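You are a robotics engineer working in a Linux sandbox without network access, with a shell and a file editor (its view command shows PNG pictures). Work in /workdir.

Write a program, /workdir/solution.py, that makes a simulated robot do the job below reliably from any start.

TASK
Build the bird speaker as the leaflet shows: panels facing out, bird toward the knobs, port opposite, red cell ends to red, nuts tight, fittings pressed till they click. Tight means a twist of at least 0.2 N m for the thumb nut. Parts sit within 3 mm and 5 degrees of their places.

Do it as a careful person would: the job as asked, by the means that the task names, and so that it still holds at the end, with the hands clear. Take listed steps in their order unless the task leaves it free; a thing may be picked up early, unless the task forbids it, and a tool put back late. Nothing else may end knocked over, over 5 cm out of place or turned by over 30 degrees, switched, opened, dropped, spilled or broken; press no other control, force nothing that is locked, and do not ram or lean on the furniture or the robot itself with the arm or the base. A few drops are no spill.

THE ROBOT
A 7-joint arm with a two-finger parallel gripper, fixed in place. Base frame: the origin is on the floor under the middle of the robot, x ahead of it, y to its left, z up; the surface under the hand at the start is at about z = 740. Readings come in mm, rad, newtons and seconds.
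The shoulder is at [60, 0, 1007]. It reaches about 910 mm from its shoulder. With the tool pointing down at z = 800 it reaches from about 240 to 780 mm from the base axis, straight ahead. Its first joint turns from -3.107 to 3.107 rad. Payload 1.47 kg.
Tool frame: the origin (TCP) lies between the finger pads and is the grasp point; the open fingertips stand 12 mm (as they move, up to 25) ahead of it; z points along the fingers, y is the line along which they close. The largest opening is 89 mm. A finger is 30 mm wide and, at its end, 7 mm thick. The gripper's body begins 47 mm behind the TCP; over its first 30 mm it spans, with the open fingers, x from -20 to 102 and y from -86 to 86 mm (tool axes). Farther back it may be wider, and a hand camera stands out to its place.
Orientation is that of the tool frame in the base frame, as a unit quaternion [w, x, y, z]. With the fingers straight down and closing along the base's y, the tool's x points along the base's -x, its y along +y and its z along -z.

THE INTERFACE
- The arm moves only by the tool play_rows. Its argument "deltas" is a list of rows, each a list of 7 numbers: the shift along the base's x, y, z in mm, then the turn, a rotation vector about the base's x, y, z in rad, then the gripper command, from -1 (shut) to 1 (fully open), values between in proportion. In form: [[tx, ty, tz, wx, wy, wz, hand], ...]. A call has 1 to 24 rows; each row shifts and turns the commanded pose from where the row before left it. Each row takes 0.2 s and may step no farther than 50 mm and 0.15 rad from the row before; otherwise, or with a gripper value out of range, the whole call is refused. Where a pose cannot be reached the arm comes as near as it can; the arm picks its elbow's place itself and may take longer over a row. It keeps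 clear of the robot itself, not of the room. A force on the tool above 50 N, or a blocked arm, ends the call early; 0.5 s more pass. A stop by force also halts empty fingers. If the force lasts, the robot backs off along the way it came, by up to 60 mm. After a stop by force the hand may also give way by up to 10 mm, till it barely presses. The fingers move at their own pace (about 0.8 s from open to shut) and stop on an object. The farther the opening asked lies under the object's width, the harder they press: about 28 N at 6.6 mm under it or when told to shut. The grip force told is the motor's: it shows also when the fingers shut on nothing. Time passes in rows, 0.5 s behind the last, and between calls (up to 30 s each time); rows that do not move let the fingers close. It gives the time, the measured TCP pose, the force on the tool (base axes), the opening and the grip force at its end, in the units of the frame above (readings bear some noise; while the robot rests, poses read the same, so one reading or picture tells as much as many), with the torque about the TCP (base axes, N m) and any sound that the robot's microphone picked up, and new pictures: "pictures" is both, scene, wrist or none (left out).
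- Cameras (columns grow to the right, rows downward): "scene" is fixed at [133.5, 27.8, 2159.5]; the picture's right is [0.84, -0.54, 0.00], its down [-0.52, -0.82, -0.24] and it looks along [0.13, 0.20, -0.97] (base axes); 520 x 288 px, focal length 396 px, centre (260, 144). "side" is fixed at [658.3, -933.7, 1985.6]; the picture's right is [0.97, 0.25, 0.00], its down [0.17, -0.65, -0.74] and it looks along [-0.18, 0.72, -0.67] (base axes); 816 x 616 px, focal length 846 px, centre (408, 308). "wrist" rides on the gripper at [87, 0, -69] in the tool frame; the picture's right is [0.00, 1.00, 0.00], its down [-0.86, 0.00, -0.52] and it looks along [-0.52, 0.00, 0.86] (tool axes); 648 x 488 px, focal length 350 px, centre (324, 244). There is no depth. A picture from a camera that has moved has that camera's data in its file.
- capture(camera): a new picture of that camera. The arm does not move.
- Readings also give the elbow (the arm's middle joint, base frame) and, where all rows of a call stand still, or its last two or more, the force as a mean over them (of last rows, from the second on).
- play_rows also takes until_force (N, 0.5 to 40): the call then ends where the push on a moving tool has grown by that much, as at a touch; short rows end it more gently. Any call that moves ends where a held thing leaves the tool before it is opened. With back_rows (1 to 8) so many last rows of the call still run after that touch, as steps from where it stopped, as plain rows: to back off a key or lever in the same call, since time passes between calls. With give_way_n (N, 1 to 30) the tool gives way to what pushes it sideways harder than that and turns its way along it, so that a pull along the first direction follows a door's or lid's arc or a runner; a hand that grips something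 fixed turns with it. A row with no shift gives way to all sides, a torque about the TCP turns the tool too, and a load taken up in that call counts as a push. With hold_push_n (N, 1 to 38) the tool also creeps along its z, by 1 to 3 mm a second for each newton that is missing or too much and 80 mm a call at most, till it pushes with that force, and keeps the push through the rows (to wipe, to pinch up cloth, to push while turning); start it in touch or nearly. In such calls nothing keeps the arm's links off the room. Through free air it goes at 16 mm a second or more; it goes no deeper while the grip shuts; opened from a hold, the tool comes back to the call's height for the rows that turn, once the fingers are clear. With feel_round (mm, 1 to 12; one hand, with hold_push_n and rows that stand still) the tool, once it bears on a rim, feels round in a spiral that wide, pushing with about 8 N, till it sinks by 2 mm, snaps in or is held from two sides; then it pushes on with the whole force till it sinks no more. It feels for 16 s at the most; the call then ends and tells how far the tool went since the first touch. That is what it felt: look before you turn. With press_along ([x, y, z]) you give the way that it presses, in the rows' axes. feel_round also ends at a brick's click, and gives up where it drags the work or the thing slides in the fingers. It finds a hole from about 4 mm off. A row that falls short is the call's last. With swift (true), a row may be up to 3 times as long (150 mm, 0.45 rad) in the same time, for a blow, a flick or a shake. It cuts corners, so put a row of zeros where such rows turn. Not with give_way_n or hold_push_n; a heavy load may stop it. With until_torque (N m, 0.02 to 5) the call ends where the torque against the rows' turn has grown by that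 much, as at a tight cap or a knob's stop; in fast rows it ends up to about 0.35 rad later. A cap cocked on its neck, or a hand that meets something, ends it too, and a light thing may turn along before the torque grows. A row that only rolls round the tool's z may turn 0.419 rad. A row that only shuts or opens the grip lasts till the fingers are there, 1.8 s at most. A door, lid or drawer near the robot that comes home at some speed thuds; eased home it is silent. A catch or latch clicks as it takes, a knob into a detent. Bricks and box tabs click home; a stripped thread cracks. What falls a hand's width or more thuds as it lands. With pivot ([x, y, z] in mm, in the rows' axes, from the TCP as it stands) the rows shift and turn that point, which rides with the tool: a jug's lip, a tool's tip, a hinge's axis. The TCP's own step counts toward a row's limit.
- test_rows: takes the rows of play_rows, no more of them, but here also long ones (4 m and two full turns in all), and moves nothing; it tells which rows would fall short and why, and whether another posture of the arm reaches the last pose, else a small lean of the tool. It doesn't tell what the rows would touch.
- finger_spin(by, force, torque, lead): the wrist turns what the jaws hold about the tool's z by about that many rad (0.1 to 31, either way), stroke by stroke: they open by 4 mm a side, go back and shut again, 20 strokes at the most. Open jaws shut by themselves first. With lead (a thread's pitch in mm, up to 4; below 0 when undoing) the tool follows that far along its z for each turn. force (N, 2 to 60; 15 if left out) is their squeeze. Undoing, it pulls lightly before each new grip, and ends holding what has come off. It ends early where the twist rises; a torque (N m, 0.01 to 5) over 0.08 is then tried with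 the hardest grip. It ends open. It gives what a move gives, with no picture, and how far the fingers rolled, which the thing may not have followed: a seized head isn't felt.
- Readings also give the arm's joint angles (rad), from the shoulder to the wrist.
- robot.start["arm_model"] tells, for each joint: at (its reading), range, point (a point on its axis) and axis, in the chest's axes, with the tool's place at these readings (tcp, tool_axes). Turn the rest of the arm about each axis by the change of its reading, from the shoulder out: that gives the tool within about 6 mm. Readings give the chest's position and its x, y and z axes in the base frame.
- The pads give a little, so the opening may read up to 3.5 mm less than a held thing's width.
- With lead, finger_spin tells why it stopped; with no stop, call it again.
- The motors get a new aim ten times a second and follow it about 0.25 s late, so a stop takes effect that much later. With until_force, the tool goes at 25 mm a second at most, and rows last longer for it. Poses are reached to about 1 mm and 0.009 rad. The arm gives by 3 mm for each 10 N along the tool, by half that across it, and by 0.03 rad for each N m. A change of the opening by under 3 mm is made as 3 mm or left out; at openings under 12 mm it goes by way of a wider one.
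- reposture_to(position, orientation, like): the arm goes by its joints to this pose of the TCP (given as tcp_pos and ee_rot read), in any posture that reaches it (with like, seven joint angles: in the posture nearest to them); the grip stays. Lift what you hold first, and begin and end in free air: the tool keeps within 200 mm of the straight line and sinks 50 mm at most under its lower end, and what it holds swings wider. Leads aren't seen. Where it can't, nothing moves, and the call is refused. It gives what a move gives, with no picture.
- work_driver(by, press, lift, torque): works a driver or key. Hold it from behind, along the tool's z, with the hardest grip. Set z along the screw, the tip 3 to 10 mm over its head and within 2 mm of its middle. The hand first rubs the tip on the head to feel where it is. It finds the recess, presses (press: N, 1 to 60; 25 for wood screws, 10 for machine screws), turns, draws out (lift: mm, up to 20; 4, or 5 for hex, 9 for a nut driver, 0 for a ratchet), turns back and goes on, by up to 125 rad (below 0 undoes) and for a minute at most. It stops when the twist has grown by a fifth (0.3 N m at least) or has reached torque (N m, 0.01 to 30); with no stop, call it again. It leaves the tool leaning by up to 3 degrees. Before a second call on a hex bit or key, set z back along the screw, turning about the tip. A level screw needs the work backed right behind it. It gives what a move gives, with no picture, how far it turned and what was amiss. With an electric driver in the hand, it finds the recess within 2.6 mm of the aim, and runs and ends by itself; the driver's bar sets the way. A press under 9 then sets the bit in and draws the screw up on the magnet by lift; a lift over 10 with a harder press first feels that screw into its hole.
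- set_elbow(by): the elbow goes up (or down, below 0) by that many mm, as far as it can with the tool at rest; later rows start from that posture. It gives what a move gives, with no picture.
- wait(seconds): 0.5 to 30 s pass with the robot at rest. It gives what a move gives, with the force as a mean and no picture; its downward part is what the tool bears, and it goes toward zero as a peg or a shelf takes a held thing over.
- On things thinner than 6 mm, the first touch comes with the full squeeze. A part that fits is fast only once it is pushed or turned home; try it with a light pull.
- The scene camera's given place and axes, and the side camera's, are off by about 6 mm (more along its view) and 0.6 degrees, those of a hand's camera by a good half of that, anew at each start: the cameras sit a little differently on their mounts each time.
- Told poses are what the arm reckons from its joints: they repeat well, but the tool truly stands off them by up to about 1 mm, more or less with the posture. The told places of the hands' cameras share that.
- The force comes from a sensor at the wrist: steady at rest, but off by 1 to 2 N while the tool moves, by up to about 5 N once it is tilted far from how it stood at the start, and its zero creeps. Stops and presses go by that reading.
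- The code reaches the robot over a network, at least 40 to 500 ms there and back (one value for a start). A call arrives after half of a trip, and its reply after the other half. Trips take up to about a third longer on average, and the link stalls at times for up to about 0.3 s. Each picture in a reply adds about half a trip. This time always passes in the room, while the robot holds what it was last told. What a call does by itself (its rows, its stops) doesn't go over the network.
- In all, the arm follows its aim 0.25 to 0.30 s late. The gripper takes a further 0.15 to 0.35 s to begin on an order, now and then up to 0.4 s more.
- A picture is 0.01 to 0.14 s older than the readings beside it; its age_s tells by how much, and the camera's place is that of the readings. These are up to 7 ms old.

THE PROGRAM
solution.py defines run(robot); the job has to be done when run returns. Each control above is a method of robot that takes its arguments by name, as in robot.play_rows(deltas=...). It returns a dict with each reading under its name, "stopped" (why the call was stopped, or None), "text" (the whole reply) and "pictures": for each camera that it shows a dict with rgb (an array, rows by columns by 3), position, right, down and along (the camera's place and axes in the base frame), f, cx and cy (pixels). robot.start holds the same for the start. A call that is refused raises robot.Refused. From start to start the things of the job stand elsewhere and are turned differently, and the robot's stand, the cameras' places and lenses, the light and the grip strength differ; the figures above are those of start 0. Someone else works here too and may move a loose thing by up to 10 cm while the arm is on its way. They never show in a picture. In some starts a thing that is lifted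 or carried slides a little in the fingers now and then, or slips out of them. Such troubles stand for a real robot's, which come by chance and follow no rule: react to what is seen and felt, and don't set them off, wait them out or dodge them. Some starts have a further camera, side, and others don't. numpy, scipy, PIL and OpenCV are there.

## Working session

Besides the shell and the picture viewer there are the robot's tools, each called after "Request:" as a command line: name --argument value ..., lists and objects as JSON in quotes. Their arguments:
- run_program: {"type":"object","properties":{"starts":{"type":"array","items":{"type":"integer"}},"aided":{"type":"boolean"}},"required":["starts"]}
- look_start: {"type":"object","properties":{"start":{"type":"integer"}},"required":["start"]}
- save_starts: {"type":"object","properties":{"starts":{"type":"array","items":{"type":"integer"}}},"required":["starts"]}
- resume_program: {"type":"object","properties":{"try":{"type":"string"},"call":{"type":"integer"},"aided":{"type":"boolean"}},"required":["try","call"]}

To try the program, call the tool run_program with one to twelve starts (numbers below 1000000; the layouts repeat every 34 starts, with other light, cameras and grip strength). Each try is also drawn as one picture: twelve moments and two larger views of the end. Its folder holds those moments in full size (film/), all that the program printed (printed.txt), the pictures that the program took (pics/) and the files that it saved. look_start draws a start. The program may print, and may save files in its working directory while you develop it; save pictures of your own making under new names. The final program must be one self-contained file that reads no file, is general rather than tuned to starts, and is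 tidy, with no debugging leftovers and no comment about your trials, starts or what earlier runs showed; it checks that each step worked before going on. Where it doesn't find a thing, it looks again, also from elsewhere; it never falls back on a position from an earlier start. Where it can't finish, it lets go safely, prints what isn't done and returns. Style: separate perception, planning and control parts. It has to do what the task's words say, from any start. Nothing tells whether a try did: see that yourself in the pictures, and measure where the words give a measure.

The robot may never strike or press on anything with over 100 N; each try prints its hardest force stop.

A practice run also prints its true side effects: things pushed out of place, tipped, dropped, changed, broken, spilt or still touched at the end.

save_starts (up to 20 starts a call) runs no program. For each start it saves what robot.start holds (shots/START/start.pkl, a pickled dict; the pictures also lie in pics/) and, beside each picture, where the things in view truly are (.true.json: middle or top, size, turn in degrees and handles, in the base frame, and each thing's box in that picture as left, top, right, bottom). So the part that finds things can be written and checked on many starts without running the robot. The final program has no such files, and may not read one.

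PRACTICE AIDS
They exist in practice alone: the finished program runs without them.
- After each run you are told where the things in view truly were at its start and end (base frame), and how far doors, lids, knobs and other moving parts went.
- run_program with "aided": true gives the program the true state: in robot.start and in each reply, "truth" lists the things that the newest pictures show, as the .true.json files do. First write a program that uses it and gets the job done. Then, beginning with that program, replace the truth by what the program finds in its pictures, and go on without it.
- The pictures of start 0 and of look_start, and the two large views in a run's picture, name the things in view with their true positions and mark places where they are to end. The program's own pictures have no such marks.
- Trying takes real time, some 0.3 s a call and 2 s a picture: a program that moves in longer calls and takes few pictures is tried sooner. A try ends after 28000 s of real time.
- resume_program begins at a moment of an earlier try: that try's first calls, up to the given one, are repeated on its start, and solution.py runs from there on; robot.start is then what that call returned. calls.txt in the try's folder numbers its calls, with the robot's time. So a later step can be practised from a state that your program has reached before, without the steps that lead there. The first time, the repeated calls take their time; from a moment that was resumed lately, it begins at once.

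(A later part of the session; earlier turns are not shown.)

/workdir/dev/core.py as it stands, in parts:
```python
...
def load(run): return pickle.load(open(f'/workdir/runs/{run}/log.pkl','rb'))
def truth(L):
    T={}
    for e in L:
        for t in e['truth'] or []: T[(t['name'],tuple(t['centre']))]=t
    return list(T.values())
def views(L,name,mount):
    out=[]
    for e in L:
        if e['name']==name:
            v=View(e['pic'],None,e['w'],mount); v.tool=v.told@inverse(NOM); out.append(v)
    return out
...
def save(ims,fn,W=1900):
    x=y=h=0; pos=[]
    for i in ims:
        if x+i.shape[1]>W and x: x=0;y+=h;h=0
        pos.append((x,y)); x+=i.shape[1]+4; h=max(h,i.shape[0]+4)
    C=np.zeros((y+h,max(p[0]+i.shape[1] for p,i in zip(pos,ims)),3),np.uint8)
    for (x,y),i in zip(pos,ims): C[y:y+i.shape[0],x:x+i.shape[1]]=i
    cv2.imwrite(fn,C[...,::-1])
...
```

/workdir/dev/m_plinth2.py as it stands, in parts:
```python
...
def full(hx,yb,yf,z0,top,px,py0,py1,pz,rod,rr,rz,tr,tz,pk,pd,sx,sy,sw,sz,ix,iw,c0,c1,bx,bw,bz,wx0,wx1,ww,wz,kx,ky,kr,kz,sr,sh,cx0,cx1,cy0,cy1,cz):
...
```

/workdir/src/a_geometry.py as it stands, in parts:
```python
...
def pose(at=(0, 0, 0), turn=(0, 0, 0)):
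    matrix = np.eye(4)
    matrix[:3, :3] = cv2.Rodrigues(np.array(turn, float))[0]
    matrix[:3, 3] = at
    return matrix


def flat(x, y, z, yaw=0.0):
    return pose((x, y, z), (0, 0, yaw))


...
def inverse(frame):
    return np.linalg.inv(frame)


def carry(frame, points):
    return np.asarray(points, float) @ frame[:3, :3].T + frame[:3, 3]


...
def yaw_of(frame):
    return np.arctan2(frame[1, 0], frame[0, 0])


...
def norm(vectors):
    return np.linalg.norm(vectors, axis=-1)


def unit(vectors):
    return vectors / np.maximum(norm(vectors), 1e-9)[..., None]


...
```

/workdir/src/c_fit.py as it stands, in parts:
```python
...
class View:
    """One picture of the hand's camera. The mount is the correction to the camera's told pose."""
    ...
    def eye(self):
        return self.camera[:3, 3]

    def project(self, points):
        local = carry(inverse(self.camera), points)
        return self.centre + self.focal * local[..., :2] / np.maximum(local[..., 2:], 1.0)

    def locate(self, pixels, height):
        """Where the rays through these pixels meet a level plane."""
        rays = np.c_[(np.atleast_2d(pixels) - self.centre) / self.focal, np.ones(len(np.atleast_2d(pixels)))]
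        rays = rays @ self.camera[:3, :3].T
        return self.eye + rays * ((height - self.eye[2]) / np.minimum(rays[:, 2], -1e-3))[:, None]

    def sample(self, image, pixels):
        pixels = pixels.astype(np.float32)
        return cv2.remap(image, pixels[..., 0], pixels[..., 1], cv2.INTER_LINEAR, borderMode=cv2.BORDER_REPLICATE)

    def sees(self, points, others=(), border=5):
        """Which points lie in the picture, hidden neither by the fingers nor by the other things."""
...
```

```bash
cd /workdir; cat dev/m_plinth2.py; cat dev/m_parts.py; cat dev/mont.py; ls shots/0 shots/0/pics; cat shots/0/pics/000_side.true.json | head -60
```

```text
exec(open('/workdir/dev/core.py').read())
def full(hx,yb,yf,z0,top,px,py0,py1,pz,rod,rr,rz,tr,tz,pk,pd,sx,sy,sw,sz,ix,iw,c0,c1,bx,bw,bz,wx0,wx1,ww,wz,kx,ky,kr,kz,sr,sh,cx0,cx1,cy0,cy1,cz):
    s=Shape(3); s.block((-hx,hx),(yf,yb),(z0,pd)).rectangle((-hx,hx),(yf,yb),top).rectangle((-hx,hx),(yf,yb),z0); s.rectangle((-px,px),(py0,py1),pz)
    a,b=rod-pk,rod+pk
    for x,y in (((-hx,hx),(yf,-b)),((-hx,hx),(b,yb)),((-hx,hx),(-a,a)),((-a,a),(-b,b)),((-hx,-b),(-b,b)),((b,hx),(-b,b))): s.block(x,y,(z0,top))
    for a,b in itertools.product((-1,1),(-1,1)):
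        s.cylinder((a*rod,b*rod),rr,(pd,tz),rims=(0,)); s.cylinder((a*rod,b*rod),tr,(tz,rz-1),rims=(0,)); s.ring((a*rod,b*rod,rz),2.2)
        s.rectangle((a*rod-pk,a*rod+pk),(b*rod-pk,b*rod+pk),top); s.rectangle((a*rod-pk,a*rod+pk),(b*rod-pk,b*rod+pk),pd)
    s.box((-sx,sx),(sy-sw,sy+sw),(top,sz)); s.rectangle((-ix,ix),(sy-iw,sy+iw),sz)
    for c in (c0,c1):
        s.block((-bx,bx),(c-bw,c+bw),(top,bz)).rectangle((-bx,bx),(c-bw,c+bw),bz)
        s.box((wx0,wx1),(c-ww,c+ww),(bz,wz)); s.box((-wx1,-wx0),(c-ww,c+ww),(bz,wz))
        for a,b in itertools.product((-1,1),(-1,1)): s.box(sorted((a*cx0,a*cx1)),sorted((c+b*cy0,c+b*cy1)),(bz,cz))
    for a in (-1,1): s.cylinder((a*kx,ky),kr,(pz,kz),sides=False); s.cylinder((a*kx,ky),sr,(kz,sh))
    return s
d=dict(hx=77,yb=77,yf=-124,z0=2,top=24,px=70.3,py0=-122.4,py1=-78,pz=24.4,rod=56,rr=2.7,rz=139,tr=3,tz=127,pk=13.5,pd=20,sx=25.2,sy=-32,sw=5.2,sz=32,ix=20.4,iw=1.1,c0=-1,c1=30,bx=37.5,bw=13,bz=26,wx0=33.3,wx1=37,ww=9,wz=42,kx=40,ky=-100,kr=6,kz=26,sr=2.7,sh=38,cx0=22,cx1=28,cy0=9.7,cy1=12.5,cz=36)
sets=[]
for run,(m,fr) in zip(('004_start0','004_start11','004_start15'),pickle.load(open('dev/mounts.pkl','rb'))):
    fr[2,3]-=6; sets.append([views(load(run),'plinth',m),fr])
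d=fit_dims(full,d,sets,[5,5,5,1e-5,1e-5,.03],True,fixed=('top',),reach=2.5,iters=10)
for S in sets: print(twist_of(S[0][0].mount).round(4),twist_of(S[1]).round(3))
pickle.dump([(S[0][0].mount,S[1]) for S in sets],open('dev/mounts2.pkl','wb'))
exec(open('/workdir/dev/core.py').read())
M=pickle.load(open('dev/mounts2.pkl','rb')); RUNS=('004_start0','004_start11','004_start15')
Ls=[load(r) for r in RUNS]; Ts=[truth(L) for L in Ls]
VF=[views(L,'fit',m[0]) for L,m in zip(Ls,M)]; VC=[views(L,'case',m[0]) for L,m in zip(Ls,M)]
def tf(k,name,z,i=0):
    t=[t for t in Ts[k] if t['name']==name][i]; return flat(*t['centre'][:2],z,np.radians(t['yaw']))
FL=[3,3,1.5,1e-5,1e-5,.03]; RD=[3,3,1.5,1e-5,1e-5,1e-5]
ims=[]; base=None
def do(name,build,d,frames,spread,V,show,fixed=(),s=4):
    print(name,end=': ')
    sets=[[V[k],f] for k,f in frames]
    for S in sets: S[1]=fit_shape(S[0],build(**d),S[1],spread,reach=4).frame
    d=fit_dims(build,d,sets,spread,fixed=fixed,reach=2,iters=8)
    if base: print('    ',[twist_of(inverse(base[k])@S[1]).round(2).tolist() for (k,_),S in zip(frames,sets)][:6])
    S=[S for (k,_),S in zip(frames,sets) if k==1][0]
    for i in show: ims.append(overlay(S[0][i],[(build(**d),S[1])],s))
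    return sets
def board(h,t,r,p,pr,r1,r2):
    s=Shape(3).box((-h,h),(-h,h),(0,t),foot=True).ring((0,0,t),r).ring((0,0,t),r1).ring((0,0,t),r2)
    for a,b in itertools.product((-1,1),(-1,1)): s.ring((a*p,b*p,t),pr)
    return s
S=do('board',board,dict(h=69,t=10,r=23,p=56,pr=3.6,r1=31.5,r2=33),[(k,tf(k,'top board',756)) for k in range(3)],FL,VF,[3],s=2)
base=[s[1].copy() for s in S]; print([b[2,3] for b in base])
for b in base: b[2,3]=740
AX=pose(turn=(0,np.pi/2,0))
def cell(r,x0,x1,xb):
    return Shape(2).cylinder((0,0),r,(x0,x1),AX,rims=(0,1)).ring((0,0,xb),r+.02,AX)
do('cell',cell,dict(r=9,x0=-32.5,x1=31.5,xb=20),[(k,base[k]@pose((40,y,15))) for k in range(3) for y in (-98,-132)],[3,3,1.5,1e-5,.03,.03],VF,[12,13],fixed=('x0',))
def card(h,t,z0,z1,hx,hy,h0,h1):
    return Shape(2).box((-h,h),(-t,t),(z0,z1),foot=True).box((-hx,hx),(hy,-t),(h0,h1)).block((-26,26),(-6,6),(0,9))
do('card',card,dict(h=30,t=.8,z0=7,z1=51,hx=15,hy=-11,h0=15,h1=38),[(k,base[k]@pose((-43,-107.5,6))) for k in range(3)],[3,3,1.5,.05,.02,.03],VF,[15,16,17],fixed=('z1',))
def cyl(r,h): return Shape(2).cylinder((0,0),r,(0,h),rims=(0,1))
do('knob',cyl,dict(r=12,h=17),[(k,base[k]@pose((123,y,6))) for k in range(3) for y in (-105,-155)],RD,VF,[9])
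do('nut',cyl,dict(r=12.7,h=14),[(k,base[k]@pose((x,-167,6))) for k in range(3) for x in (-62,-17,28,72)],RD,VF,[12,14])
def grille(r,h,ri,r1): return Shape(2).cylinder((0,0),r,(0,h-1),rims=(0,1)).ring((0,0,h),ri).ring((0,0,h),r1)
do('grille',grille,dict(r=30,h=13,ri=25,r1=28.8),[(k,base[k]@pose((117,-37,6))) for k in range(3)],RD,VF,[6,8])
def spk(r,z0,h,ri,rm,zm): return Shape(2).cylinder((0,0),r,(z0,h),rims=(0,1)).ring((0,0,h),ri).cylinder((0,0),rm,(0,zm),rims=(0,))
do('spk',spk,dict(r=26.5,z0=28,h=36,ri=20,rm=16,zm=12),[(k,base[k]@pose((115,37,6))) for k in range(3)],RD,VF,[6,8],fixed=('h',))
def tray(x0,x1,y0,y1,h,w): 
    s=Shape(5)
    s.rectangle((x0,x1),(y0,y1),h).rectangle((x0+w,x1-w),(y0+w,y1-w),h).rectangle((x0+w,x1-w),(y0+w,y1-w),6).rectangle((x0,x1),(y0,y1),0)
    for x,y in (((x0,x1),(y0,y0+w)),((x0,x1),(y1-w,y1)),((x0,x0+w),(y0,y1)),((x1-w,x1),(y0,y1))): s.block(x,y,(0,h))
    return s
do('ftray',tray,dict(x0=-90,x1=163,y0=-197,y1=85,h=14,w=5),[(k,base[k]) for k in range(3)],[1e-4]*6,VF,[1],s=1.5)
base=None
def panel(h,t,z): return Shape(3).box((-h,h),(-t,t),(0,z))
S=do('port',panel,dict(h=48.5,t=4,z=94),[(k,tf(k,'port panel',746)@pose((0,2,0))) for k in range(3)],[3,3,1e-4,.03,1e-5,.03],VC,[3],s=2)
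base=[s[1].copy() for s in S]
for b in base: b[2,3]=740
do('ros',panel,dict(h=48.5,t=4,z=94),[(k,base[k]@pose((x,85,6))) for k in range(3) for x in (0,-120)],[3,3,1e-4,.03,1e-5,.03],VC,[12],s=2)
do('bird',panel,dict(h=48.5,t=4,z=94),[(k,base[k]@pose((-120,0,6),(.09,0,0))) for k in range(3)],[3,3,1,.03,1e-5,.03],VC,[],s=2,fixed=('z',))
def post(h,g,d,r,z):
    s=Shape(2).ring((0,0,z),r); C=[(-h,-h),(h,-h),(h,-g),(d,-g),(d,g),(h,g),(h,h),(g,h),(g,d),(-g,d),(-g,h),(-h,h)]
    s.outline(C,z)
    for c in C: s.line((*c,0),(*c,z))
    for x,y in (((-h,d),(-h,d)),((d,h),(-h,-g)),((-h,-g),(d,h)),((g,h),(g,h))): s.block(x,y,(0,z))
    return s
do('post',post,dict(h=13,g=4.5,d=7,r=3.6,z=100),[(k,tf(k,'corner post',746,i)) for k in range(3) for i in (0,3,2)],[3,3,1e-4,1e-5,1e-5,.03],VC,[6],s=3)
do('ctray',tray,dict(x0=-188,x1=66,y0=-147,y1=125,h=14,w=5),[(k,base[k]) for k in range(3)],[1e-4]*6,VC,[1],s=1.5)
save(ims,'v/m1.png',2000)
import sys
from PIL import Image, ImageDraw
def mont(files,out,cols=2,scale=1.5,rot=False,crop=None):
    ims=[Image.open(f).convert('RGB') for f in files]
    if crop: ims=[i.crop(crop) for i in ims]
    ims=[i.resize((int(i.width*scale),int(i.height*scale)),Image.LANCZOS) for i in ims]
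    if rot: ims=[i.rotate(180) for i in ims]
    w=max(i.width for i in ims);h=max(i.height for i in ims)
    W=Image.new('RGB',(w*cols,h*((len(ims)+cols-1)//cols)))
    for k,i in enumerate(ims):
        W.paste(i,(k%cols*w,k//cols*h)); ImageDraw.Draw(W).text((k%cols*w+3,k//cols*h+3),files[k].split('/')[-1],fill=(0,255,0))
    W.save(out)
if __name__=='__main__':
    import argparse
    a=argparse.ArgumentParser(); a.add_argument('dir');a.add_argument('n',nargs='+');a.add_argument('-o',default='v/m.png');a.add_argument('-c',type=int,default=2);a.add_argument('-s',type=float,default=1.5);a.add_argument('-r',action='store_true');a.add_argument('--crop',type=int,nargs=4)
    a=a.parse_args()
    import glob
    fs=[sorted(glob.glob(f'{a.dir}/pics/{int(n):03d}_*.png'))[-1] for n in a.n]
    mont(fs,a.o,a.c,a.s,a.r,a.crop)
shots/0:
pics
start.pkl

shots/0/pics:
000_scene.json
000_scene.png
000_scene.true.json
000_side.json
000_side.png
000_side.true.json
000_wrist.json
000_wrist.png
000_wrist.true.json
{"time_s": 0.0, "things": [{"name": "speaker plinth", "centre": [351.0, 387.0, 809.0], "size": [154.0, 201.0, 139.0], "yaw": 163.0, "tilt": 0, "foot_top_z": [740.0, 879.0], "box": [364, 248, 472, 354]}, {"name": "corner post", "centre": [12.0, 581.0, 796.0], "size": [26.0, 26.0, 100.0], "yaw": -45.0, "tilt": 0, "foot_top_z": [746.0, 846.0], "box": [290, 199, 308, 241]}, {"name": "corner post", "centre": [91.0, 584.0, 796.0], "size": [26.0, 26.0, 100.0], "yaw": -154.0, "tilt": 0, "foot_top_z": [746.0, 846.0], "box": [325, 208, 339, 243]}, {"name": "corner post", "centre": [152.0, 522.0, 796.0], "size": [26.0, 26.0, 100.0], "yaw": 104.0, "tilt": 0, "foot_top_z": [746.0, 846.0], "box": [342, 223, 352, 265]}, {"name": "corner post", "centre": [140.0, 454.0, 796.0], "size": [26.0,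 26.0, 100.0], "yaw": -45.0, "tilt": 0, "foot_top_z": [746.0, 846.0], "box": [325, 239, 343, 283]}, {"name": "bird panel", "centre": [104.0, 631.0, 793.0], "size": [97.0, 14.0, 94.0], "yaw": -45.0, "tilt": 5, "foot_top_z": [745.0, 841.0], "box": [332, 193, 345, 224]}, {"name": "port panel", "centre": [193.0, 550.0, 793.0], "size": [97.0, 12.0, 94.0], "yaw": -45.0, "tilt": 0, "foot_top_z": [746.0, 840.0], "box": [369, 246, 382, 268]}, {"name": "rosette panel", "centre": [167.0, 695.0, 793.0], "size": [97.0, 13.0, 94.0], "yaw": -45.0, "tilt": 0, "foot_top_z": [746.0, 840.0]}, {"name": "rosette panel", "centre": [252.0, 610.0, 793.0], "size": [97.0, 13.0, 94.0], "yaw": -45.0, "tilt": 0, "foot_top_z": [746.0, 840.0], "box": [390, 209, 414, 256]}, {"name": "top board", "centre": [599.0, 236.0, 761.0], "size": [138.0, 138.0, 10.0], "yaw": -52.0, "tilt": 0, "foot_top_z": [756.0, 766.0], "box": [476, 345, 572, 415]}, {"name": "small loudspeaker", "centre": [700.0, 169.0, 764.0], "size": [53.0, 53.0, 36.0], "yaw": -52.0, "tilt": 0, "foot_top_z": [746.0, 782.0], "box": [557, 396, 586, 425]}, {"name": "brass grille", "centre": [643.0, 122.0, 752.0], "size": [60.0, 60.0, 13.0], "yaw": -52.0, "tilt": 0, "foot_top_z": [746.0, 759.0], "box": [521, 415, 553, 444]}, {"name": "amplifier card", "centre": [484.0, 200.0, 771.0], "size": [60.0, 12.0, 51.0], "yaw": -52.0, "tilt": 2, "foot_top_z": [746.0, 797.0], "box": [455, 358, 473, 394]}, {"name": "battery cell", "centre": [548.0, 144.0, 755.0], "size": [65.0, 18.0, 18.0], "yaw": -52.0, "tilt": 3, "foot_top_z": [745.0, 765.0], "box": [477, 395, 501, 425]}, {"name": "wooden knob", "centre": [594.0, 75.0, 754.0], "size": [24.0, 24.0, 17.0], "yaw": -52.0, "tilt": 0, "foot_top_z": [746.0, 763.0], "box": [500, 435, 514, 451]}, {"name": "battery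 cell", "centre": [521.0, 123.0, 755.0], "size": [65.0, 18.0, 18.0], "yaw": -52.0, "tilt": 3, "foot_top_z": [745.0, 765.0], "box": [461, 401, 485, 431]}]}
```

View /workdir/start0/pics/000_side.png

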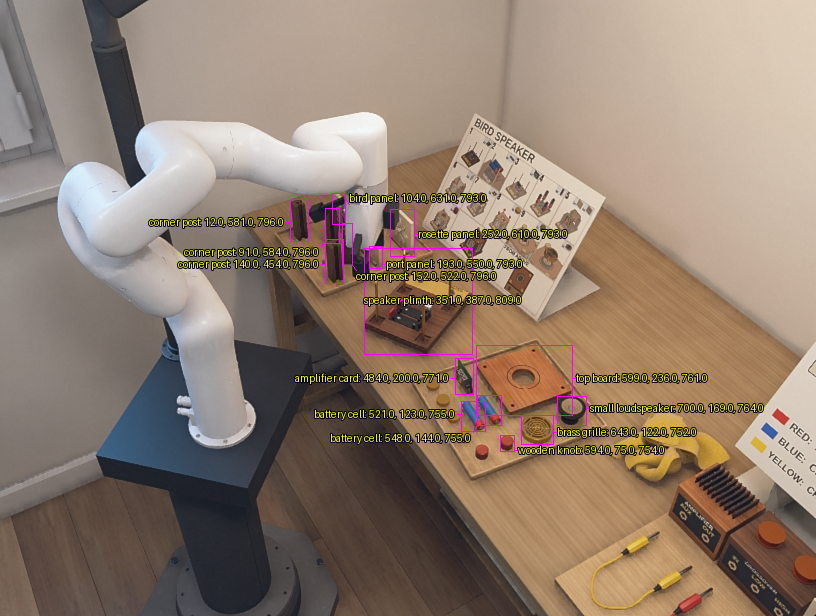

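```bash
cd /workdir; ls runs/004_start11 runs/004_start11/pics | head -80; cat dev/e3.py; cat dev/e4.py; python3 - <<'E'
import json,glob
for s in range(20):
    T={}
    for f in glob.glob(f'shots/{s}/pics/*.true.json'):
        for t in json.load(open(f))['things']: T[(t['name'],tuple(t['centre']))]=t
    g=lambda n:[(t['centre'][:2],t['yaw']) for t in T.values() if t['name']==n]
    print(s,'plinth',g('speaker plinth'),'board',g('top board'),'port',g('port panel'),[n for n in set(k[0] for k in T) if n not in ('speaker plinth','top board','port panel','corner post','bird panel','rosette panel','small loudspeaker','brass grille','amplifier card','battery cell','wooden knob')])
E
```

```text
runs/004_start11:
calls.txt
film
film.png
log.pkl
pics
printed.txt
solution.py

runs/004_start11/pics:
000_scene.json
000_scene.png
000_side.json
000_side.png
000_wrist.json
000_wrist.png
005_wrist.json
005_wrist.png
008_wrist.json
008_wrist.png
010_wrist.json
010_wrist.png
014_wrist.json
014_wrist.png
017_wrist.json
017_wrist.png
020_wrist.json
020_wrist.png
022_wrist.json
022_wrist.png
025_wrist.json
025_wrist.png
027_wrist.json
027_wrist.png
030_wrist.json
030_wrist.png
032_wrist.json
032_wrist.png
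035_wrist.json
035_wrist.png
037_wrist.json
037_wrist.png
040_wrist.json
040_wrist.png
042_wrist.json
042_wrist.png
046_wrist.json
046_wrist.png
052_wrist.json
052_wrist.png
058_wrist.json
058_wrist.png
060_wrist.json
060_wrist.png
063_wrist.json
063_wrist.png
067_wrist.json
067_wrist.png
070_wrist.json
070_wrist.png
073_wrist.json
073_wrist.png
075_wrist.json
075_wrist.png
078_wrist.json
078_wrist.png
080_wrist.json
080_wrist.png
083_wrist.json
083_wrist.png
085_wrist.json
085_wrist.png
088_wrist.json
088_wrist.png
090_wrist.json
090_wrist.png
093_wrist.json
093_wrist.png
095_wrist.json
095_wrist.png
def run(robot):
    x=X(robot)
    T={t['name']:t for t in robot.start['truth']}
    x.home(); print(x.o['joint angles'],x.o['tcp_pos'])
    for p in ([330,420,1150],[520,250,1150],[130,600,1150]):
        x.go(p,.8,.25); o=x.snap('over'); T.update({t['name']:t for t in o['truth']})
    P=np.array(T['speaker plinth']['centre']); P[2]=770; a=az(P)
    x.go([P[0],P[1],1060],a)
    for r in (-2.4,-1.57,-.8,0,.8,1.57,2.4): x.look(P,300,a+r,15); x.snap('plinth')
    for r in (2.4,1.57,0,-1.57,-2.4): x.look(P,240,a+r,31); x.snap('plinth')
    for r in (-2.4,2.4):
        x.go([P[0],P[1],1000],a+r); x.look(P+[0,0,20],290,a+r,50); x.snap('plinth')
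    x.go([P[0],P[1],1000],a)
    def inframe(t,u,v,z):
        y=np.radians(t['yaw']); return np.array([*(np.array(t['centre'][:2])+Rz(y)[:2,:2]@[u,v]),z])
    tb=T['top board']; y=np.radians(tb['yaw'])
    F=inframe(tb,35,-60,750); x.go([F[0],F[1],1000],az(F))
    for r in (0,np.pi/2,np.pi):
        x.look(F,340,y+r,15); x.snap('fit')
    for (u,v) in ((0,0),(115,0),(100,-130),(20,-150),(-40,-125)):
        for r in (0,np.pi/2,-1.0):
            x.look(inframe(tb,u,v,755),190,y+r,31 if r>=0 else 45); x.snap('fit')
    x.go([P[0],P[1],1060],a)
    pp=T['port panel']; y=np.radians(pp['yaw'])
    C=inframe(pp,-60,-20,800); x.go([C[0],C[1],1040],az(C))
    for r in (0,np.pi/2,np.pi): x.look(C,340,y+r,15); x.snap('case')
    for (u,v) in ((0,-80),(-120,-80),(-120,40),(0,40)):
        for r in (0,np.pi/2,-.9):
            x.look(inframe(pp,u,v,830),190,y+r,31); x.snap('case')
    x.save()
def run(robot):
    x=X(robot)
    T={t['name']:t for t in robot.start['truth']}
    def st(s): print(s,np.round(x.p-x.cp,1),np.round(Rot.from_matrix(x.R@x.cR.T).as_rotvec()*1000),x.o['t'])
    import builtins
    x.home(); st('home')
    for i in range(2): x.rows([[0]*6+[1]]); st('still')
    for k in range(3):
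        x.go([450,150,950],-1.5); st('a'); x.rows([[0]*6+[1]]); st(' still')
        x.go([150,450,1000],3); st('b'); x.rows([[0]*6+[1]]); st(' still')
    def sync(): x.cp=x.p; x.cR=x.R
    def inframe(t,u,v,z):
        y=np.radians(t['yaw']); return np.array([*(np.array(t['centre'][:2])+Rz(y)[:2,:2]@[u,v]),z])
    def rep(s): print(s,x.o['tcp_pos'],x.o['force'],x.o['moment'],x.o['stopped'],x.o['t'])
    x.hand=-1
    pp=T['port panel']; y=np.radians(pp['yaw'])
    sync(); x.go(inframe(pp,-30,-135,950),y+np.pi/2+.0)
    x.go(inframe(pp,-30,-135,950),y+np.pi); x.go(inframe(pp,-60,-138,785),y+np.pi); rep('above tray')
    x.rows([[0,0,-5,0,0,0,-1]]*6,until_force=4); rep('touch'); print(x.o['text'])
    x.rows([[0,0,0,0,0,0,-1]]*2); rep('still')
    x.rows([[0,0,2,0,0,0,-1]]); rep('up2')
    d=Rz(y)@[0,-3,0]
    for f in (4,10,20): x.rows([[*d,0,0,0,-1]]*8,until_force=f); rep('pull tray')
    x.rows([[*(-d),0,0,0,-1]]*2); x.rows([[0,0,40,0,0,0,-1]]*5); sync()
    x.snap('a','side')
    pl=T['speaker plinth']; y=np.radians(pl['yaw'])
    x.go(inframe(pl,0,-125,980),y); x.go(inframe(pl,0,-125,772),y); rep('front of plinth')
    d=Rz(y)@[0,3,0]
    for f in (4,10,20): x.rows([[*d,0,0,0,-1]]*9,until_force=f); rep('push plinth')
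    x.rows([[*(-d),0,0,0,-1]]*3); x.rows([[0,0,40,0,0,0,-1]]*5); sync()
    o=x.snap('a','side'); print([t for t in o['truth'] if t['name'] in('speaker plinth','port panel')])
0 plinth [([351.0, 387.0], 163.0)] board [([599.0, 236.0], -52.0)] port [([193.0, 550.0], -45.0)] []
1 plinth [([237.0, 409.0], -53.0)] board [([474.0, 285.0], -46.0)] port [([84.0, 591.0], -43.0)] []
2 plinth [([447.0, 499.0], -57.0)] board [([650.0, 335.0], -48.0)] port [([241.0, 682.0], -44.0)] []
3 plinth [([246.0, 407.0], 95.0)] board [([493.0, 276.0], -41.0)] port [([93.0, 593.0], -42.0)] []
4 plinth [([252.0, 478.0], -100.0)] board [([491.0, 342.0], -50.0)] port [([105.0, 663.0], -45.0)] []
5 plinth [([349.0, 526.0], -59.0)] board [([527.0, 361.0], -50.0)] port [([162.0, 666.0], -51.0)] []
6 plinth [([454.0, 443.0], 155.0)] board [([680.0, 309.0], -52.0)] port [([261.0, 620.0], -49.0)] []
7 plinth [([457.0, 489.0], 60.0)] board [([679.0, 330.0], -38.0)] port [([291.0, 662.0], -46.0)] []
8 plinth [([395.0, 421.0], -158.0)] board [([628.0, 265.0], -51.0)] port [([244.0, 591.0], -43.0)] []
9 plinth [([294.0, 437.0], -144.0)] board [([475.0, 257.0], -42.0)] port [([105.0, 593.0], -45.0)] []
10 plinth [([415.0, 443.0], -116.0)] board [([660.0, 296.0], -48.0)] port [([262.0, 635.0], -48.0)] []
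11 plinth [([338.0, 467.0], -37.0)] board [([528.0, 296.0], -36.0)] port [([169.0, 600.0], -43.0)] []
12 plinth [([325.0, 337.0], 134.0)] board [([572.0, 191.0], -52.0)] port [([189.0, 540.0], -43.0)] []
13 plinth [([336.0, 463.0], 132.0)] board [([535.0, 302.0], -46.0)] port [([157.0, 601.0], -48.0)] []
14 plinth [([301.0, 482.0], 116.0)] board [([503.0, 362.0], -41.0)] port [([154.0, 653.0], -44.0)] []
15 plinth [([302.0, 471.0], -61.0)] board [([551.0, 335.0], -38.0)] port [([175.0, 663.0], -45.0)] []
16 plinth [([428.0, 468.0], -148.0)] board [([643.0, 259.0], -51.0)] port [([231.0, 593.0], -48.0)] []
17 plinth [([250.0, 453.0], -62.0)] board [([496.0, 337.0], -44.0)] port [([142.0, 630.0], -42.0)] []
18 plinth [([350.0, 524.0], 128.0)] board [([564.0, 346.0], -38.0)] port [([175.0, 663.0], -45.0)] []
19 plinth [([417.0, 368.0], 152.0)] board [([630.0, 187.0], -44.0)] port [([227.0, 504.0], -44.0)] []
```

```bash
cd /workdir; python3 dev/mont.py runs/004_start11 5 8 10 14 46 75 -c 3 -s 1.0 -o v/m.png && echo ok
```

```text
ok
```

View /workdir/v/m.png

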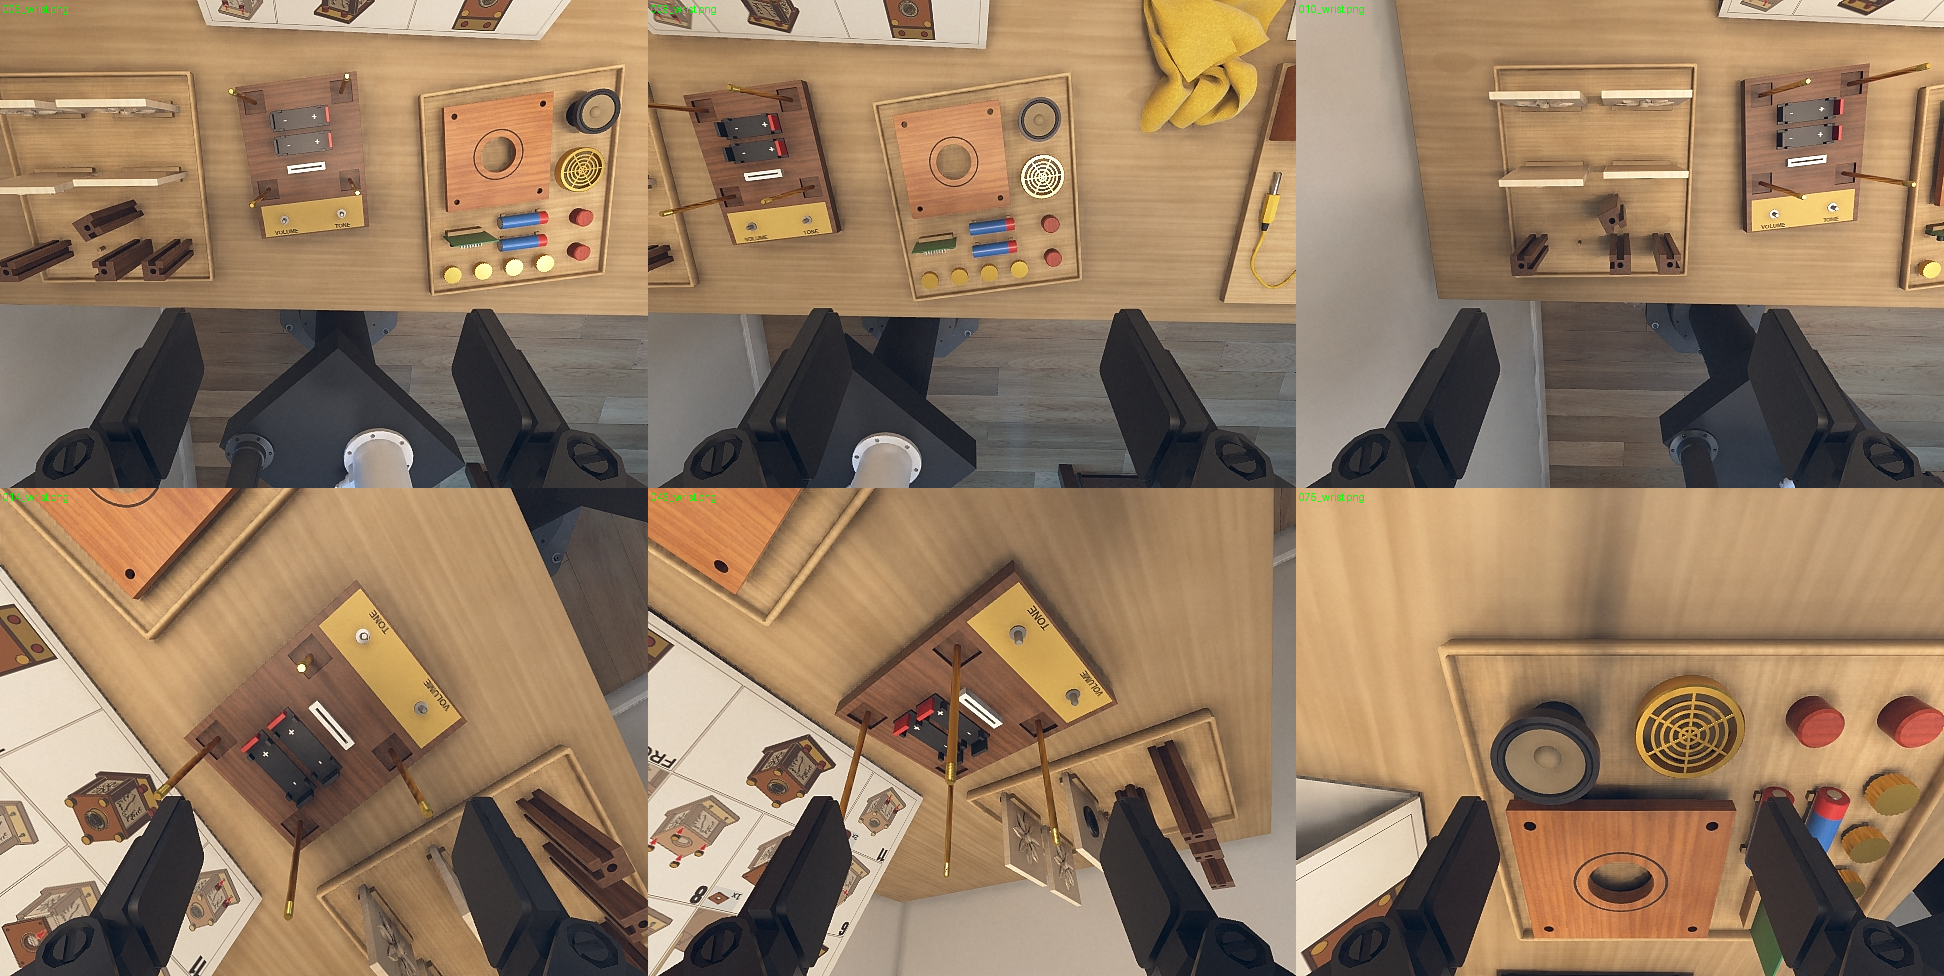

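```bash
cd /workdir; cat > /tmp/col.py <<'E'
exec(open('/workdir/dev/core.py').read())
M=pickle.load(open('dev/mounts2.pkl','rb')); RUNS=('004_start0','004_start11','004_start15')
Ls=[load(r) for r in RUNS]; Ts=[truth(L) for L in Ls]
def tf(k,name,z,i=0):
    t=[t for t in Ts[k] if t['name']==name][i]; return flat(*t['centre'][:2],z,np.radians(t['yaw']))
def disc(r0,r1,z,c=(0,0)):
    a=np.arange(40)*2.4; r=np.sqrt(np.linspace(r0**2,r1**2,40)); return np.c_[c[0]+r*np.cos(a),c[1]+r*np.sin(a),np.full(40,z)]
def rect(x,y,z): return np.array([(a,b,z) for a in np.linspace(*x,8) for b in np.linspace(*y,4)])
out={}
for k in range(3):
    V=[v for n in ('over','plinth','fit','case') for v in views(Ls[k],n,M[k][0])]
    W=[]
    for v in V:
        px=v.rgb[:300:4,::4].reshape(-1,3).astype(float); W.append(np.median(px,0))
    print(k,np.array(W[:3]).round(),np.percentile(W,[10,50,90],axis=0).round().tolist())
    wood=np.median(W[:3],0)
    B=tf(k,'top board',740); P=M[k][1]; Q=tf(k,'port panel',740)
    S=dict(wood=(B,rect((-60,150),(95,130),0)),plinth=(P,rect((-35,35),(50,70),24)),plate=(P,rect((-25,25),(-108,-85),24)),board=(B,disc(38,60,26)),blue=(B,rect((15,50),(-101,-95),24)),red=(B,rect((63,68),(-101,-95),24)),
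      knob=(B,disc(0,8,23,(123,-105))),nut=(B,disc(0,9,19.5,(27,-167))),grille=(B,disc(26.5,28.5,19.3,(117,-37))),rim=(B,disc(22,25,42,(115,37))),cone=(B,disc(8,15,40,(115,37))),
      card=(B,np.array([(x,-107,z) for x in (-68,-65,-22,-18) for z in (30,40,50)])),post=(tf(k,'corner post',740,0),np.r_[rect((-11,-6),(-11,11),106),rect((-10,10),(-10,10),60)]),paneltop=(Q,rect((-40,40),(0.5,3.5),100)),panel=(Q,np.array([(x,2,z) for x in (-42,-38,38,42) for z in (40,60,80)])))
    for n,(F,p) in S.items():
        for v in V:
            w=carry(F,p); ok=v.sees(w)
            if ok.mean()>.9:
                c=v.sample(v.smooth,v.project(w[ok])[None])[0]; out.setdefault(n,[]).append(np.median(np.log((c+8)/(wood+8)),0))
for n,a in out.items():
    a=np.array(a); f=np.c_[a[:,0],a[:,0]-a[:,1],a[:,1]-a[:,2]]
    print(f'{n:9}',len(a),*[np.percentile(f[:,i],[3,15,50,85,97]).round(2) for i in range(3)])
for s in range(20):
    im=cv2.imread(f'shots/{s}/pics/000_wrist.png')[...,::-1]; px=im[:300:3,::3].reshape(-1,3); print(np.median(px,0).astype(int),end='')
E
python3 /tmp/col.py
```

```text
0 [[175. 130.  91.]
 [174. 130.  88.]
 [189. 148. 107.]] [[136.0, 104.0, 74.0], [154.0, 116.0, 83.0], [175.0, 130.0, 93.0]]
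1 [[176. 139.  99.]
 [180. 143.  99.]
 [175. 144. 106.]] [[131.0, 107.0, 82.0], [166.0, 132.0, 96.0], [186.0, 148.0, 106.0]]
2 [[188. 148. 105.]
 [157. 125.  88.]
 [155. 127.  94.]] [[133.0, 107.0, 80.0], [150.0, 118.0, 85.0], [166.0, 130.0, 96.0]]
wood      13 [0.02 0.04 0.08 0.14 0.18] [-0.01  0.    0.02  0.08  0.1 ] [-0.04 -0.03  0.01  0.04  0.05]
plinth    62 [-0.47 -0.38 -0.24 -0.12 -0.07] [0.02 0.06 0.1  0.14 0.17] [-0.17 -0.15 -0.09 -0.04 -0.02]
plate     58 [0.06 0.1  0.19 0.27 0.32] [-0.04 -0.02 -0.    0.01  0.02] [0.16 0.19 0.25 0.3  0.33]
board     32 [-0.05 -0.02  0.13  0.21  0.28] [0.13 0.16 0.19 0.22 0.23] [-0.01  0.03  0.08  0.13  0.16]
blue      59 [-0.92 -0.85 -0.71 -0.56 -0.47] [-0.7  -0.65 -0.57 -0.5  -0.46] [-0.76 -0.72 -0.68 -0.63 -0.6 ]
red       58 [0.07 0.14 0.2  0.28 0.34] [0.49 0.58 0.66 0.79 0.85] [-0.33 -0.29 -0.25 -0.2  -0.16]
knob      42 [-0.12 -0.06  0.03  0.16  0.21] [0.31 0.37 0.44 0.52 0.55] [-0.22 -0.19 -0.14 -0.08 -0.04]
nut       49 [-0.29 -0.07  0.04  0.24  0.4 ] [-0.2  -0.08 -0.01  0.06  0.08] [-0.17  0.26  0.38  0.45  0.48]
grille    29 [-0.2  -0.05  0.21  0.33  0.39] [-0.21 -0.19  0.    0.07  0.08] [-0.22 -0.12  0.26  0.39  0.44]
rim       21 [-1.15 -1.1  -0.81 -0.6  -0.43] [-0.2  -0.18 -0.14 -0.11 -0.06] [-0.4  -0.37 -0.31 -0.26 -0.16]
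cone      29 [-0.44 -0.22 -0.04  0.05  0.13] [-0.06 -0.05 -0.03 -0.02 -0.01] [-0.12 -0.07 -0.03  0.02  0.02]
card      51 [-1.47 -1.31 -0.75 -0.47 -0.25] [-0.66 -0.55 -0.36 -0.18 -0.07] [-0.19 -0.08  0.03  0.06  0.1 ]
post      30 [-0.97 -0.88 -0.78 -0.65 -0.54] [0.02 0.03 0.05 0.08 0.09] [-0.29 -0.26 -0.22 -0.14 -0.12]
paneltop  33 [0.03 0.17 0.3  0.36 0.4 ] [-0.17 -0.14 -0.1  -0.07 -0.06] [-0.19 -0.18 -0.12 -0.09 -0.08]
panel     38 [-0.46 -0.3  -0.1   0.28  0.38] [-0.14 -0.1  -0.06  0.01  0.04] [-0.22 -0.17 -0.1  -0.03  0.02]
[149 119  89][113  95  73][111  95  79][138 108  81][97 76 67][121  98  83][122 104  87][106  88  77][129 104  87][137 104  76][102  81  64][139 122 103][136 109  85][137 113  91][117  94  75][105  89  78][111  94  79][162 130 101][120 103  88][130 111  88]
```

```bash
cd /workdir; cat > /tmp/leaf.py <<'E'
exec(open('/workdir/dev/core.py').read())
S=pickle.load(open('shots/0/start.pkl','rb'))
v=View(S['pictures']['side'],np.eye(4),0,np.eye(4))
br=v.locate([541,319],740)[0]
for h in (920,940,960,980,1000):
    tr=v.locate([606,196],h)[0]; tl=v.locate([474,113],h)[0]
    print(h,br.round(),tr.round(),tl.round(),norm(tl-tr).round(),norm(tr-br).round(),np.degrees(np.arccos(unit(tl-tr)@unit(tr-br))).round(1),np.degrees(np.arccos(unit(tr-br)[2])).round(1),np.degrees(np.arctan2(*(tr-tl)[1::-1])).round(1))
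ims=[]
for s in (1,2,3,4,5,6,7,8,9,12,15,19):
    ims.append(cv2.imread(f'shots/{s}/pics/000_scene.png')[...,::-1])
save(ims,'v/m.png',2100)
E
python3 /tmp/leaf.py
```

```text
920 [606. 437. 740.] [698. 671. 920.] [347. 957. 920.] 453.0 309.0 75.7 54.4 -39.3
940 [606. 437. 740.] [697. 641. 940.] [353. 922. 940.] 445.0 300.0 78.9 48.2 -39.3
960 [606. 437. 740.] [697. 610. 960.] [359. 886. 960.] 436.0 295.0 82.3 41.7 -39.3
980 [606. 437. 740.] [696. 580. 980.] [365. 851. 980.] 428.0 294.0 85.9 35.2 -39.3
1000 [606. 437. 740.] [ 695.  550. 1000.] [ 371.  815. 1000.] 419.0 297.0 89.6 29.1 -39.3
```

View /workdir/v/m.png

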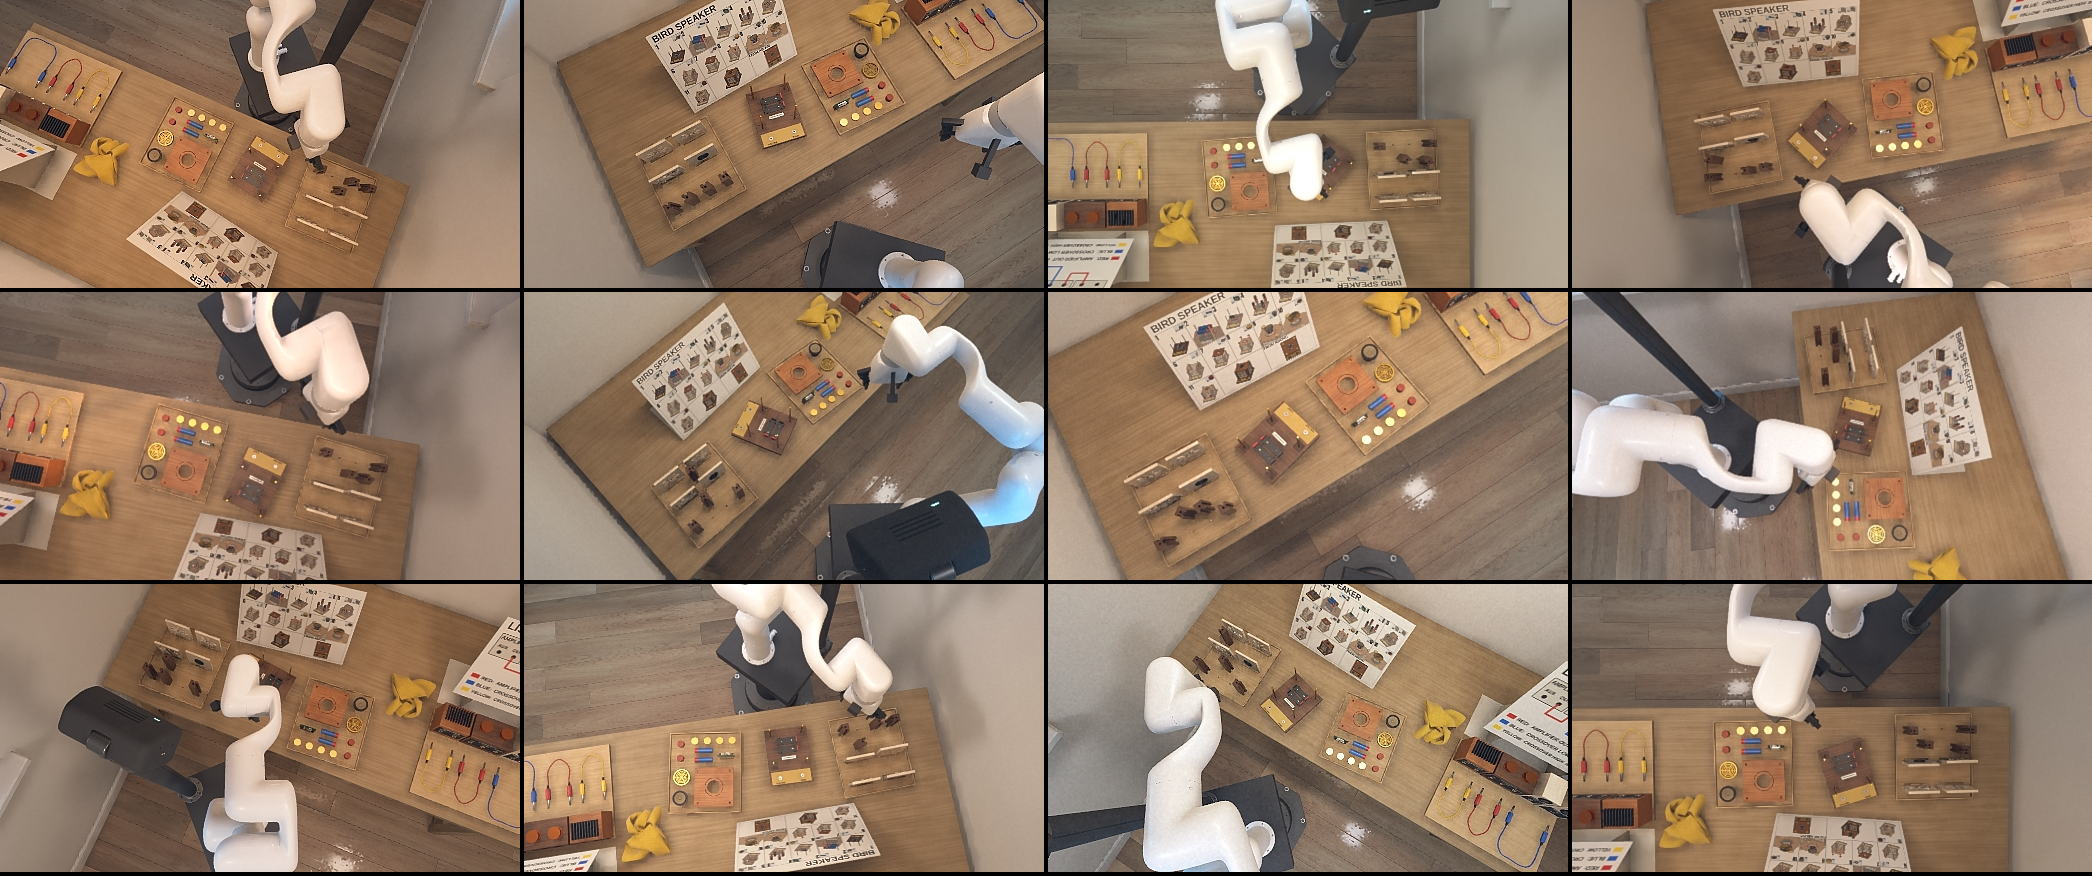

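```bash
cd /workdir; cat > /tmp/st.py <<'E'
exec(open('/workdir/dev/core.py').read())
for s in range(20):
    S=pickle.load(open(f'shots/{s}/start.pkl','rb'))
    q=S['ee_rot']; T=pose(S['tcp_pos'],Rotation.from_quat([*q[1:],q[0]]).as_rotvec()); v=View(S['pictures']['wrist'],T,0,np.eye(4))
    m=inverse(T)@v.told
    print(s,S['tcp_pos'],T[:3,2].round(2),round(yaw_of(T),2),np.round(S['joint angles'],1),S['width'],m[:3,3].round(1),m[:3,2].round(3),round(v.focal),S['chest position'])
print(S.keys()); print(S['arm_model'])
E
python3 /tmp/st.py
```

```text
0 [290.0, 234.8, 1011.0] [ 0.    0.01 -1.  ] -3.14 [ 0.8 -0.5  0.   2.4  0.   1.3 -2.4] 88.7 [ 87.3  -0.4 -69.8] [-0.517 -0.001  0.856] 350 [0.0, 0.1, 1006.9]
1 [97.6, 404.3, 1036.6] [ 0.  0. -1.] 3.14 [ 1.5 -0.2  0.   2.1 -0.   1.3 -1.7] 88.8 [ 86.2  -0.1 -69.5] [-0.515  0.001  0.857] 350 [0.1, -0.1, 1007.0]
2 [390.2, 26.8, 1094.3] [-0. -0. -1.] -3.14 [ 1.3 -0.8 -0.8  2.1 -0.5  1.7 -2.5] 88.8 [ 86.6   1.1 -69.6] [-0.517 -0.001  0.856] 350 [-0.0, -0.1, 1006.8]
3 [285.7, 358.6, 1033.9] [ 0. -0. -1.] -3.14 [ 1.  -0.2  0.   2.   0.   1.3 -2.1] 88.8 [ 87.3  -0.5 -70. ] [-0.516 -0.002  0.857] 350 [-0.1, -0.0, 1007.1]
4 [99.9, 355.3, 1011.4] [ 0.  0. -1.] 3.14 [ 1.4 -0.4  0.   2.3  0.   1.2 -1.7] 88.8 [ 87.6   0.3 -70. ] [-0.517  0.001  0.856] 350 [-0.1, 0.1, 1007.0]
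5 [107.9, 450.1, 1081.1] [ 0.  0. -1.] 3.14 [ 1.5 -0.1  0.   1.8  0.   1.4 -1.7] 88.8 [ 85.7   0.1 -70. ] [-0.516  0.002  0.856] 350 [0.2, -0.1, 1007.1]
6 [461.9, 70.3, 1054.9] [ 0.  0. -1.] 3.14 [ 1.5 -0.6 -1.   2.  -0.5  1.5 -2.5] 89.0 [ 86.2   0.7 -69.5] [-0.517  0.001  0.856] 350 [0.0, 0.1, 1007.1]
7 [40.9, 470.1, 1073.3] [ 0.  0. -1.] 3.14 [ 1.6 -0.   0.   1.8 -0.   1.4 -1.5] 88.7 [ 87.4   0.1 -69.8] [-0.516 -0.     0.856] 350 [0.0, -0.1, 1006.8]
8 [422.7, 182.7, 991.8] [ 0. -0. -1.] 3.14 [ 1.2 -0.3 -0.6  2.2 -0.2  1.2 -2.5] 88.8 [ 87.6   0.5 -69.9] [-0.516  0.     0.856] 350 [0.2, 0.1, 1007.0]
9 [184.2, 311.5, 1000.7] [ 0. -0. -1.] -3.14 [ 1.2 -0.5  0.   2.4  0.   1.2 -2. ] 88.8 [ 85.5  -0.3 -69.8] [-0.516  0.001  0.857] 350 [-0.1, 0.0, 1007.0]
10 [467.2, 258.8, 1019.3] [ 0.  0. -1.] 3.14 [ 0.5  0.   0.1  1.9 -0.   1.3 -2.6] 89.0 [ 87.4   0.7 -69.6] [-0.517 -0.     0.856] 350 [-0.1, 0.0, 1007.0]
11 [480.1, 24.6, 993.5] [ 0.  0. -1.] 3.14 [ 1.5 -0.7 -1.2  2.1 -0.6  1.4 -2.6] 88.8 [ 87.4   0.2 -69.8] [-0.517  0.     0.856] 350 [-0.0, 0.2, 1007.1]
12 [104.5, 431.1, 1000.0] [ 0.  0. -1.] 3.14 [ 1.4 -0.1  0.   2.1  0.   1.2 -1.7] 88.8 [ 86.4   1.  -69.7] [-0.518  0.001  0.855] 350 [0.0, -0.2, 1007.1]
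13 [130.3, 356.4, 1084.2] [ 0.  0. -1.] -3.14 [ 1.3 -0.4  0.   2.1  0.   1.4 -1.8] 88.9 [ 86.9  -0.6 -69.8] [-0.516 -0.001  0.857] 350 [0.2, -0.0, 1006.9]
14 [453.7, 88.5, 1000.6] [ 0.   -0.01 -1.  ] -3.14 [ 1.6 -0.7 -1.1  2.2 -0.7  1.4 -2.4] 88.8 [ 87.6   0.3 -69.6] [-0.517 -0.001  0.856] 350 [0.0, 0.1, 1007.1]
15 [55.2, 430.2, 1011.8] [ 0.  0. -1.] 3.14 [ 1.6 -0.2  0.   2.1  0.   1.2 -1.6] 88.9 [ 86.1   1.  -70. ] [-0.517  0.001  0.856] 350 [-0.0, -0.0, 1007.0]
16 [240.1, 361.0, 999.0] [-0.  0. -1.] 3.14 [ 1.1 -0.2 -0.   2.2 -0.   1.2 -2. ] 89.0 [ 86.1  -1.3 -70.1] [-0.518  0.     0.855] 350 [0.1, 0.0, 1006.9]
17 [368.4, 133.0, 1086.5] [ 0.  0. -1.] 3.14 [ 1.2 -0.6 -0.6  2.1 -0.3  1.5 -2.4] 88.8 [ 85.7  -0.5 -70. ] [-0.517 -0.     0.856] 350 [-0.1, 0.1, 1007.0]
18 [462.3, 27.7, 1013.7] [-0. -0. -1.] 3.14 [ 0.9 -0.4 -0.7  2.2 -0.3  1.3 -2.9] 88.9 [ 86.2  -0.8 -69.7] [-0.518  0.001  0.855] 350 [-0.0, -0.0, 1006.9]
19 [362.2, 106.8, 1081.8] [ 0.  0. -1.] 3.14 [ 1.1 -0.7 -0.5  2.2 -0.3  1.5 -2.5] 88.8 [ 86.6  -1.5 -70. ] [-0.517 -0.     0.856] 350 [0.1, -0.1, 1007.1]
dict_keys(['stopped', 'text', 't', 'tcp_pos', 'ee_rot', 'force', 'moment', 'width', 'grip_force', 'joint angles', 'elbow', 'chest position', 'chest axes', 'pictures', 'arm_model'])
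{'at': [1.09746, -0.65345, -0.52726, 2.19336, -0.31049, 1.53257, -2.46598], 'range': [[-3.05433, 3.05433], [-2.02458, 2.05949], [-3.05433, 3.05433], [-0.05236, 3.15905], [-3.05433, 3.05433], [-1.65806, 3.10669], [-3.05433, 3.05433]], 'point': [[60.0, 0.0, 0.0], [60.0, 0.0, 0.0], [-21.2, -158.5, 232.6], [18.7, -138.5, 260.2], [302.7, 58.8, 321.5], [302.7, 58.8, 321.5], [362.0, 106.5, 224.7]], 'axis': [[0.0, 0.0, 1.0], [-0.89, 0.4559, 0.0], [-0.2771, -0.5411, 0.794], [-0.587, 0.7495, 0.3059], [0.7795, 0.6253, -0.0363], [-0.6257, 0.7801, 0.0005], [0.0011, 0.0016, -1.0]], 'slides': [False, False, False, False, False, False, False], 'tcp': [362.2, 106.8, 74.9], 'tool_axes': [[-1.0, -0.0004, -0.0011], [-0.0004, 1.0, 0.0016], [0.0011, 0.0016, -1.0]]}
```

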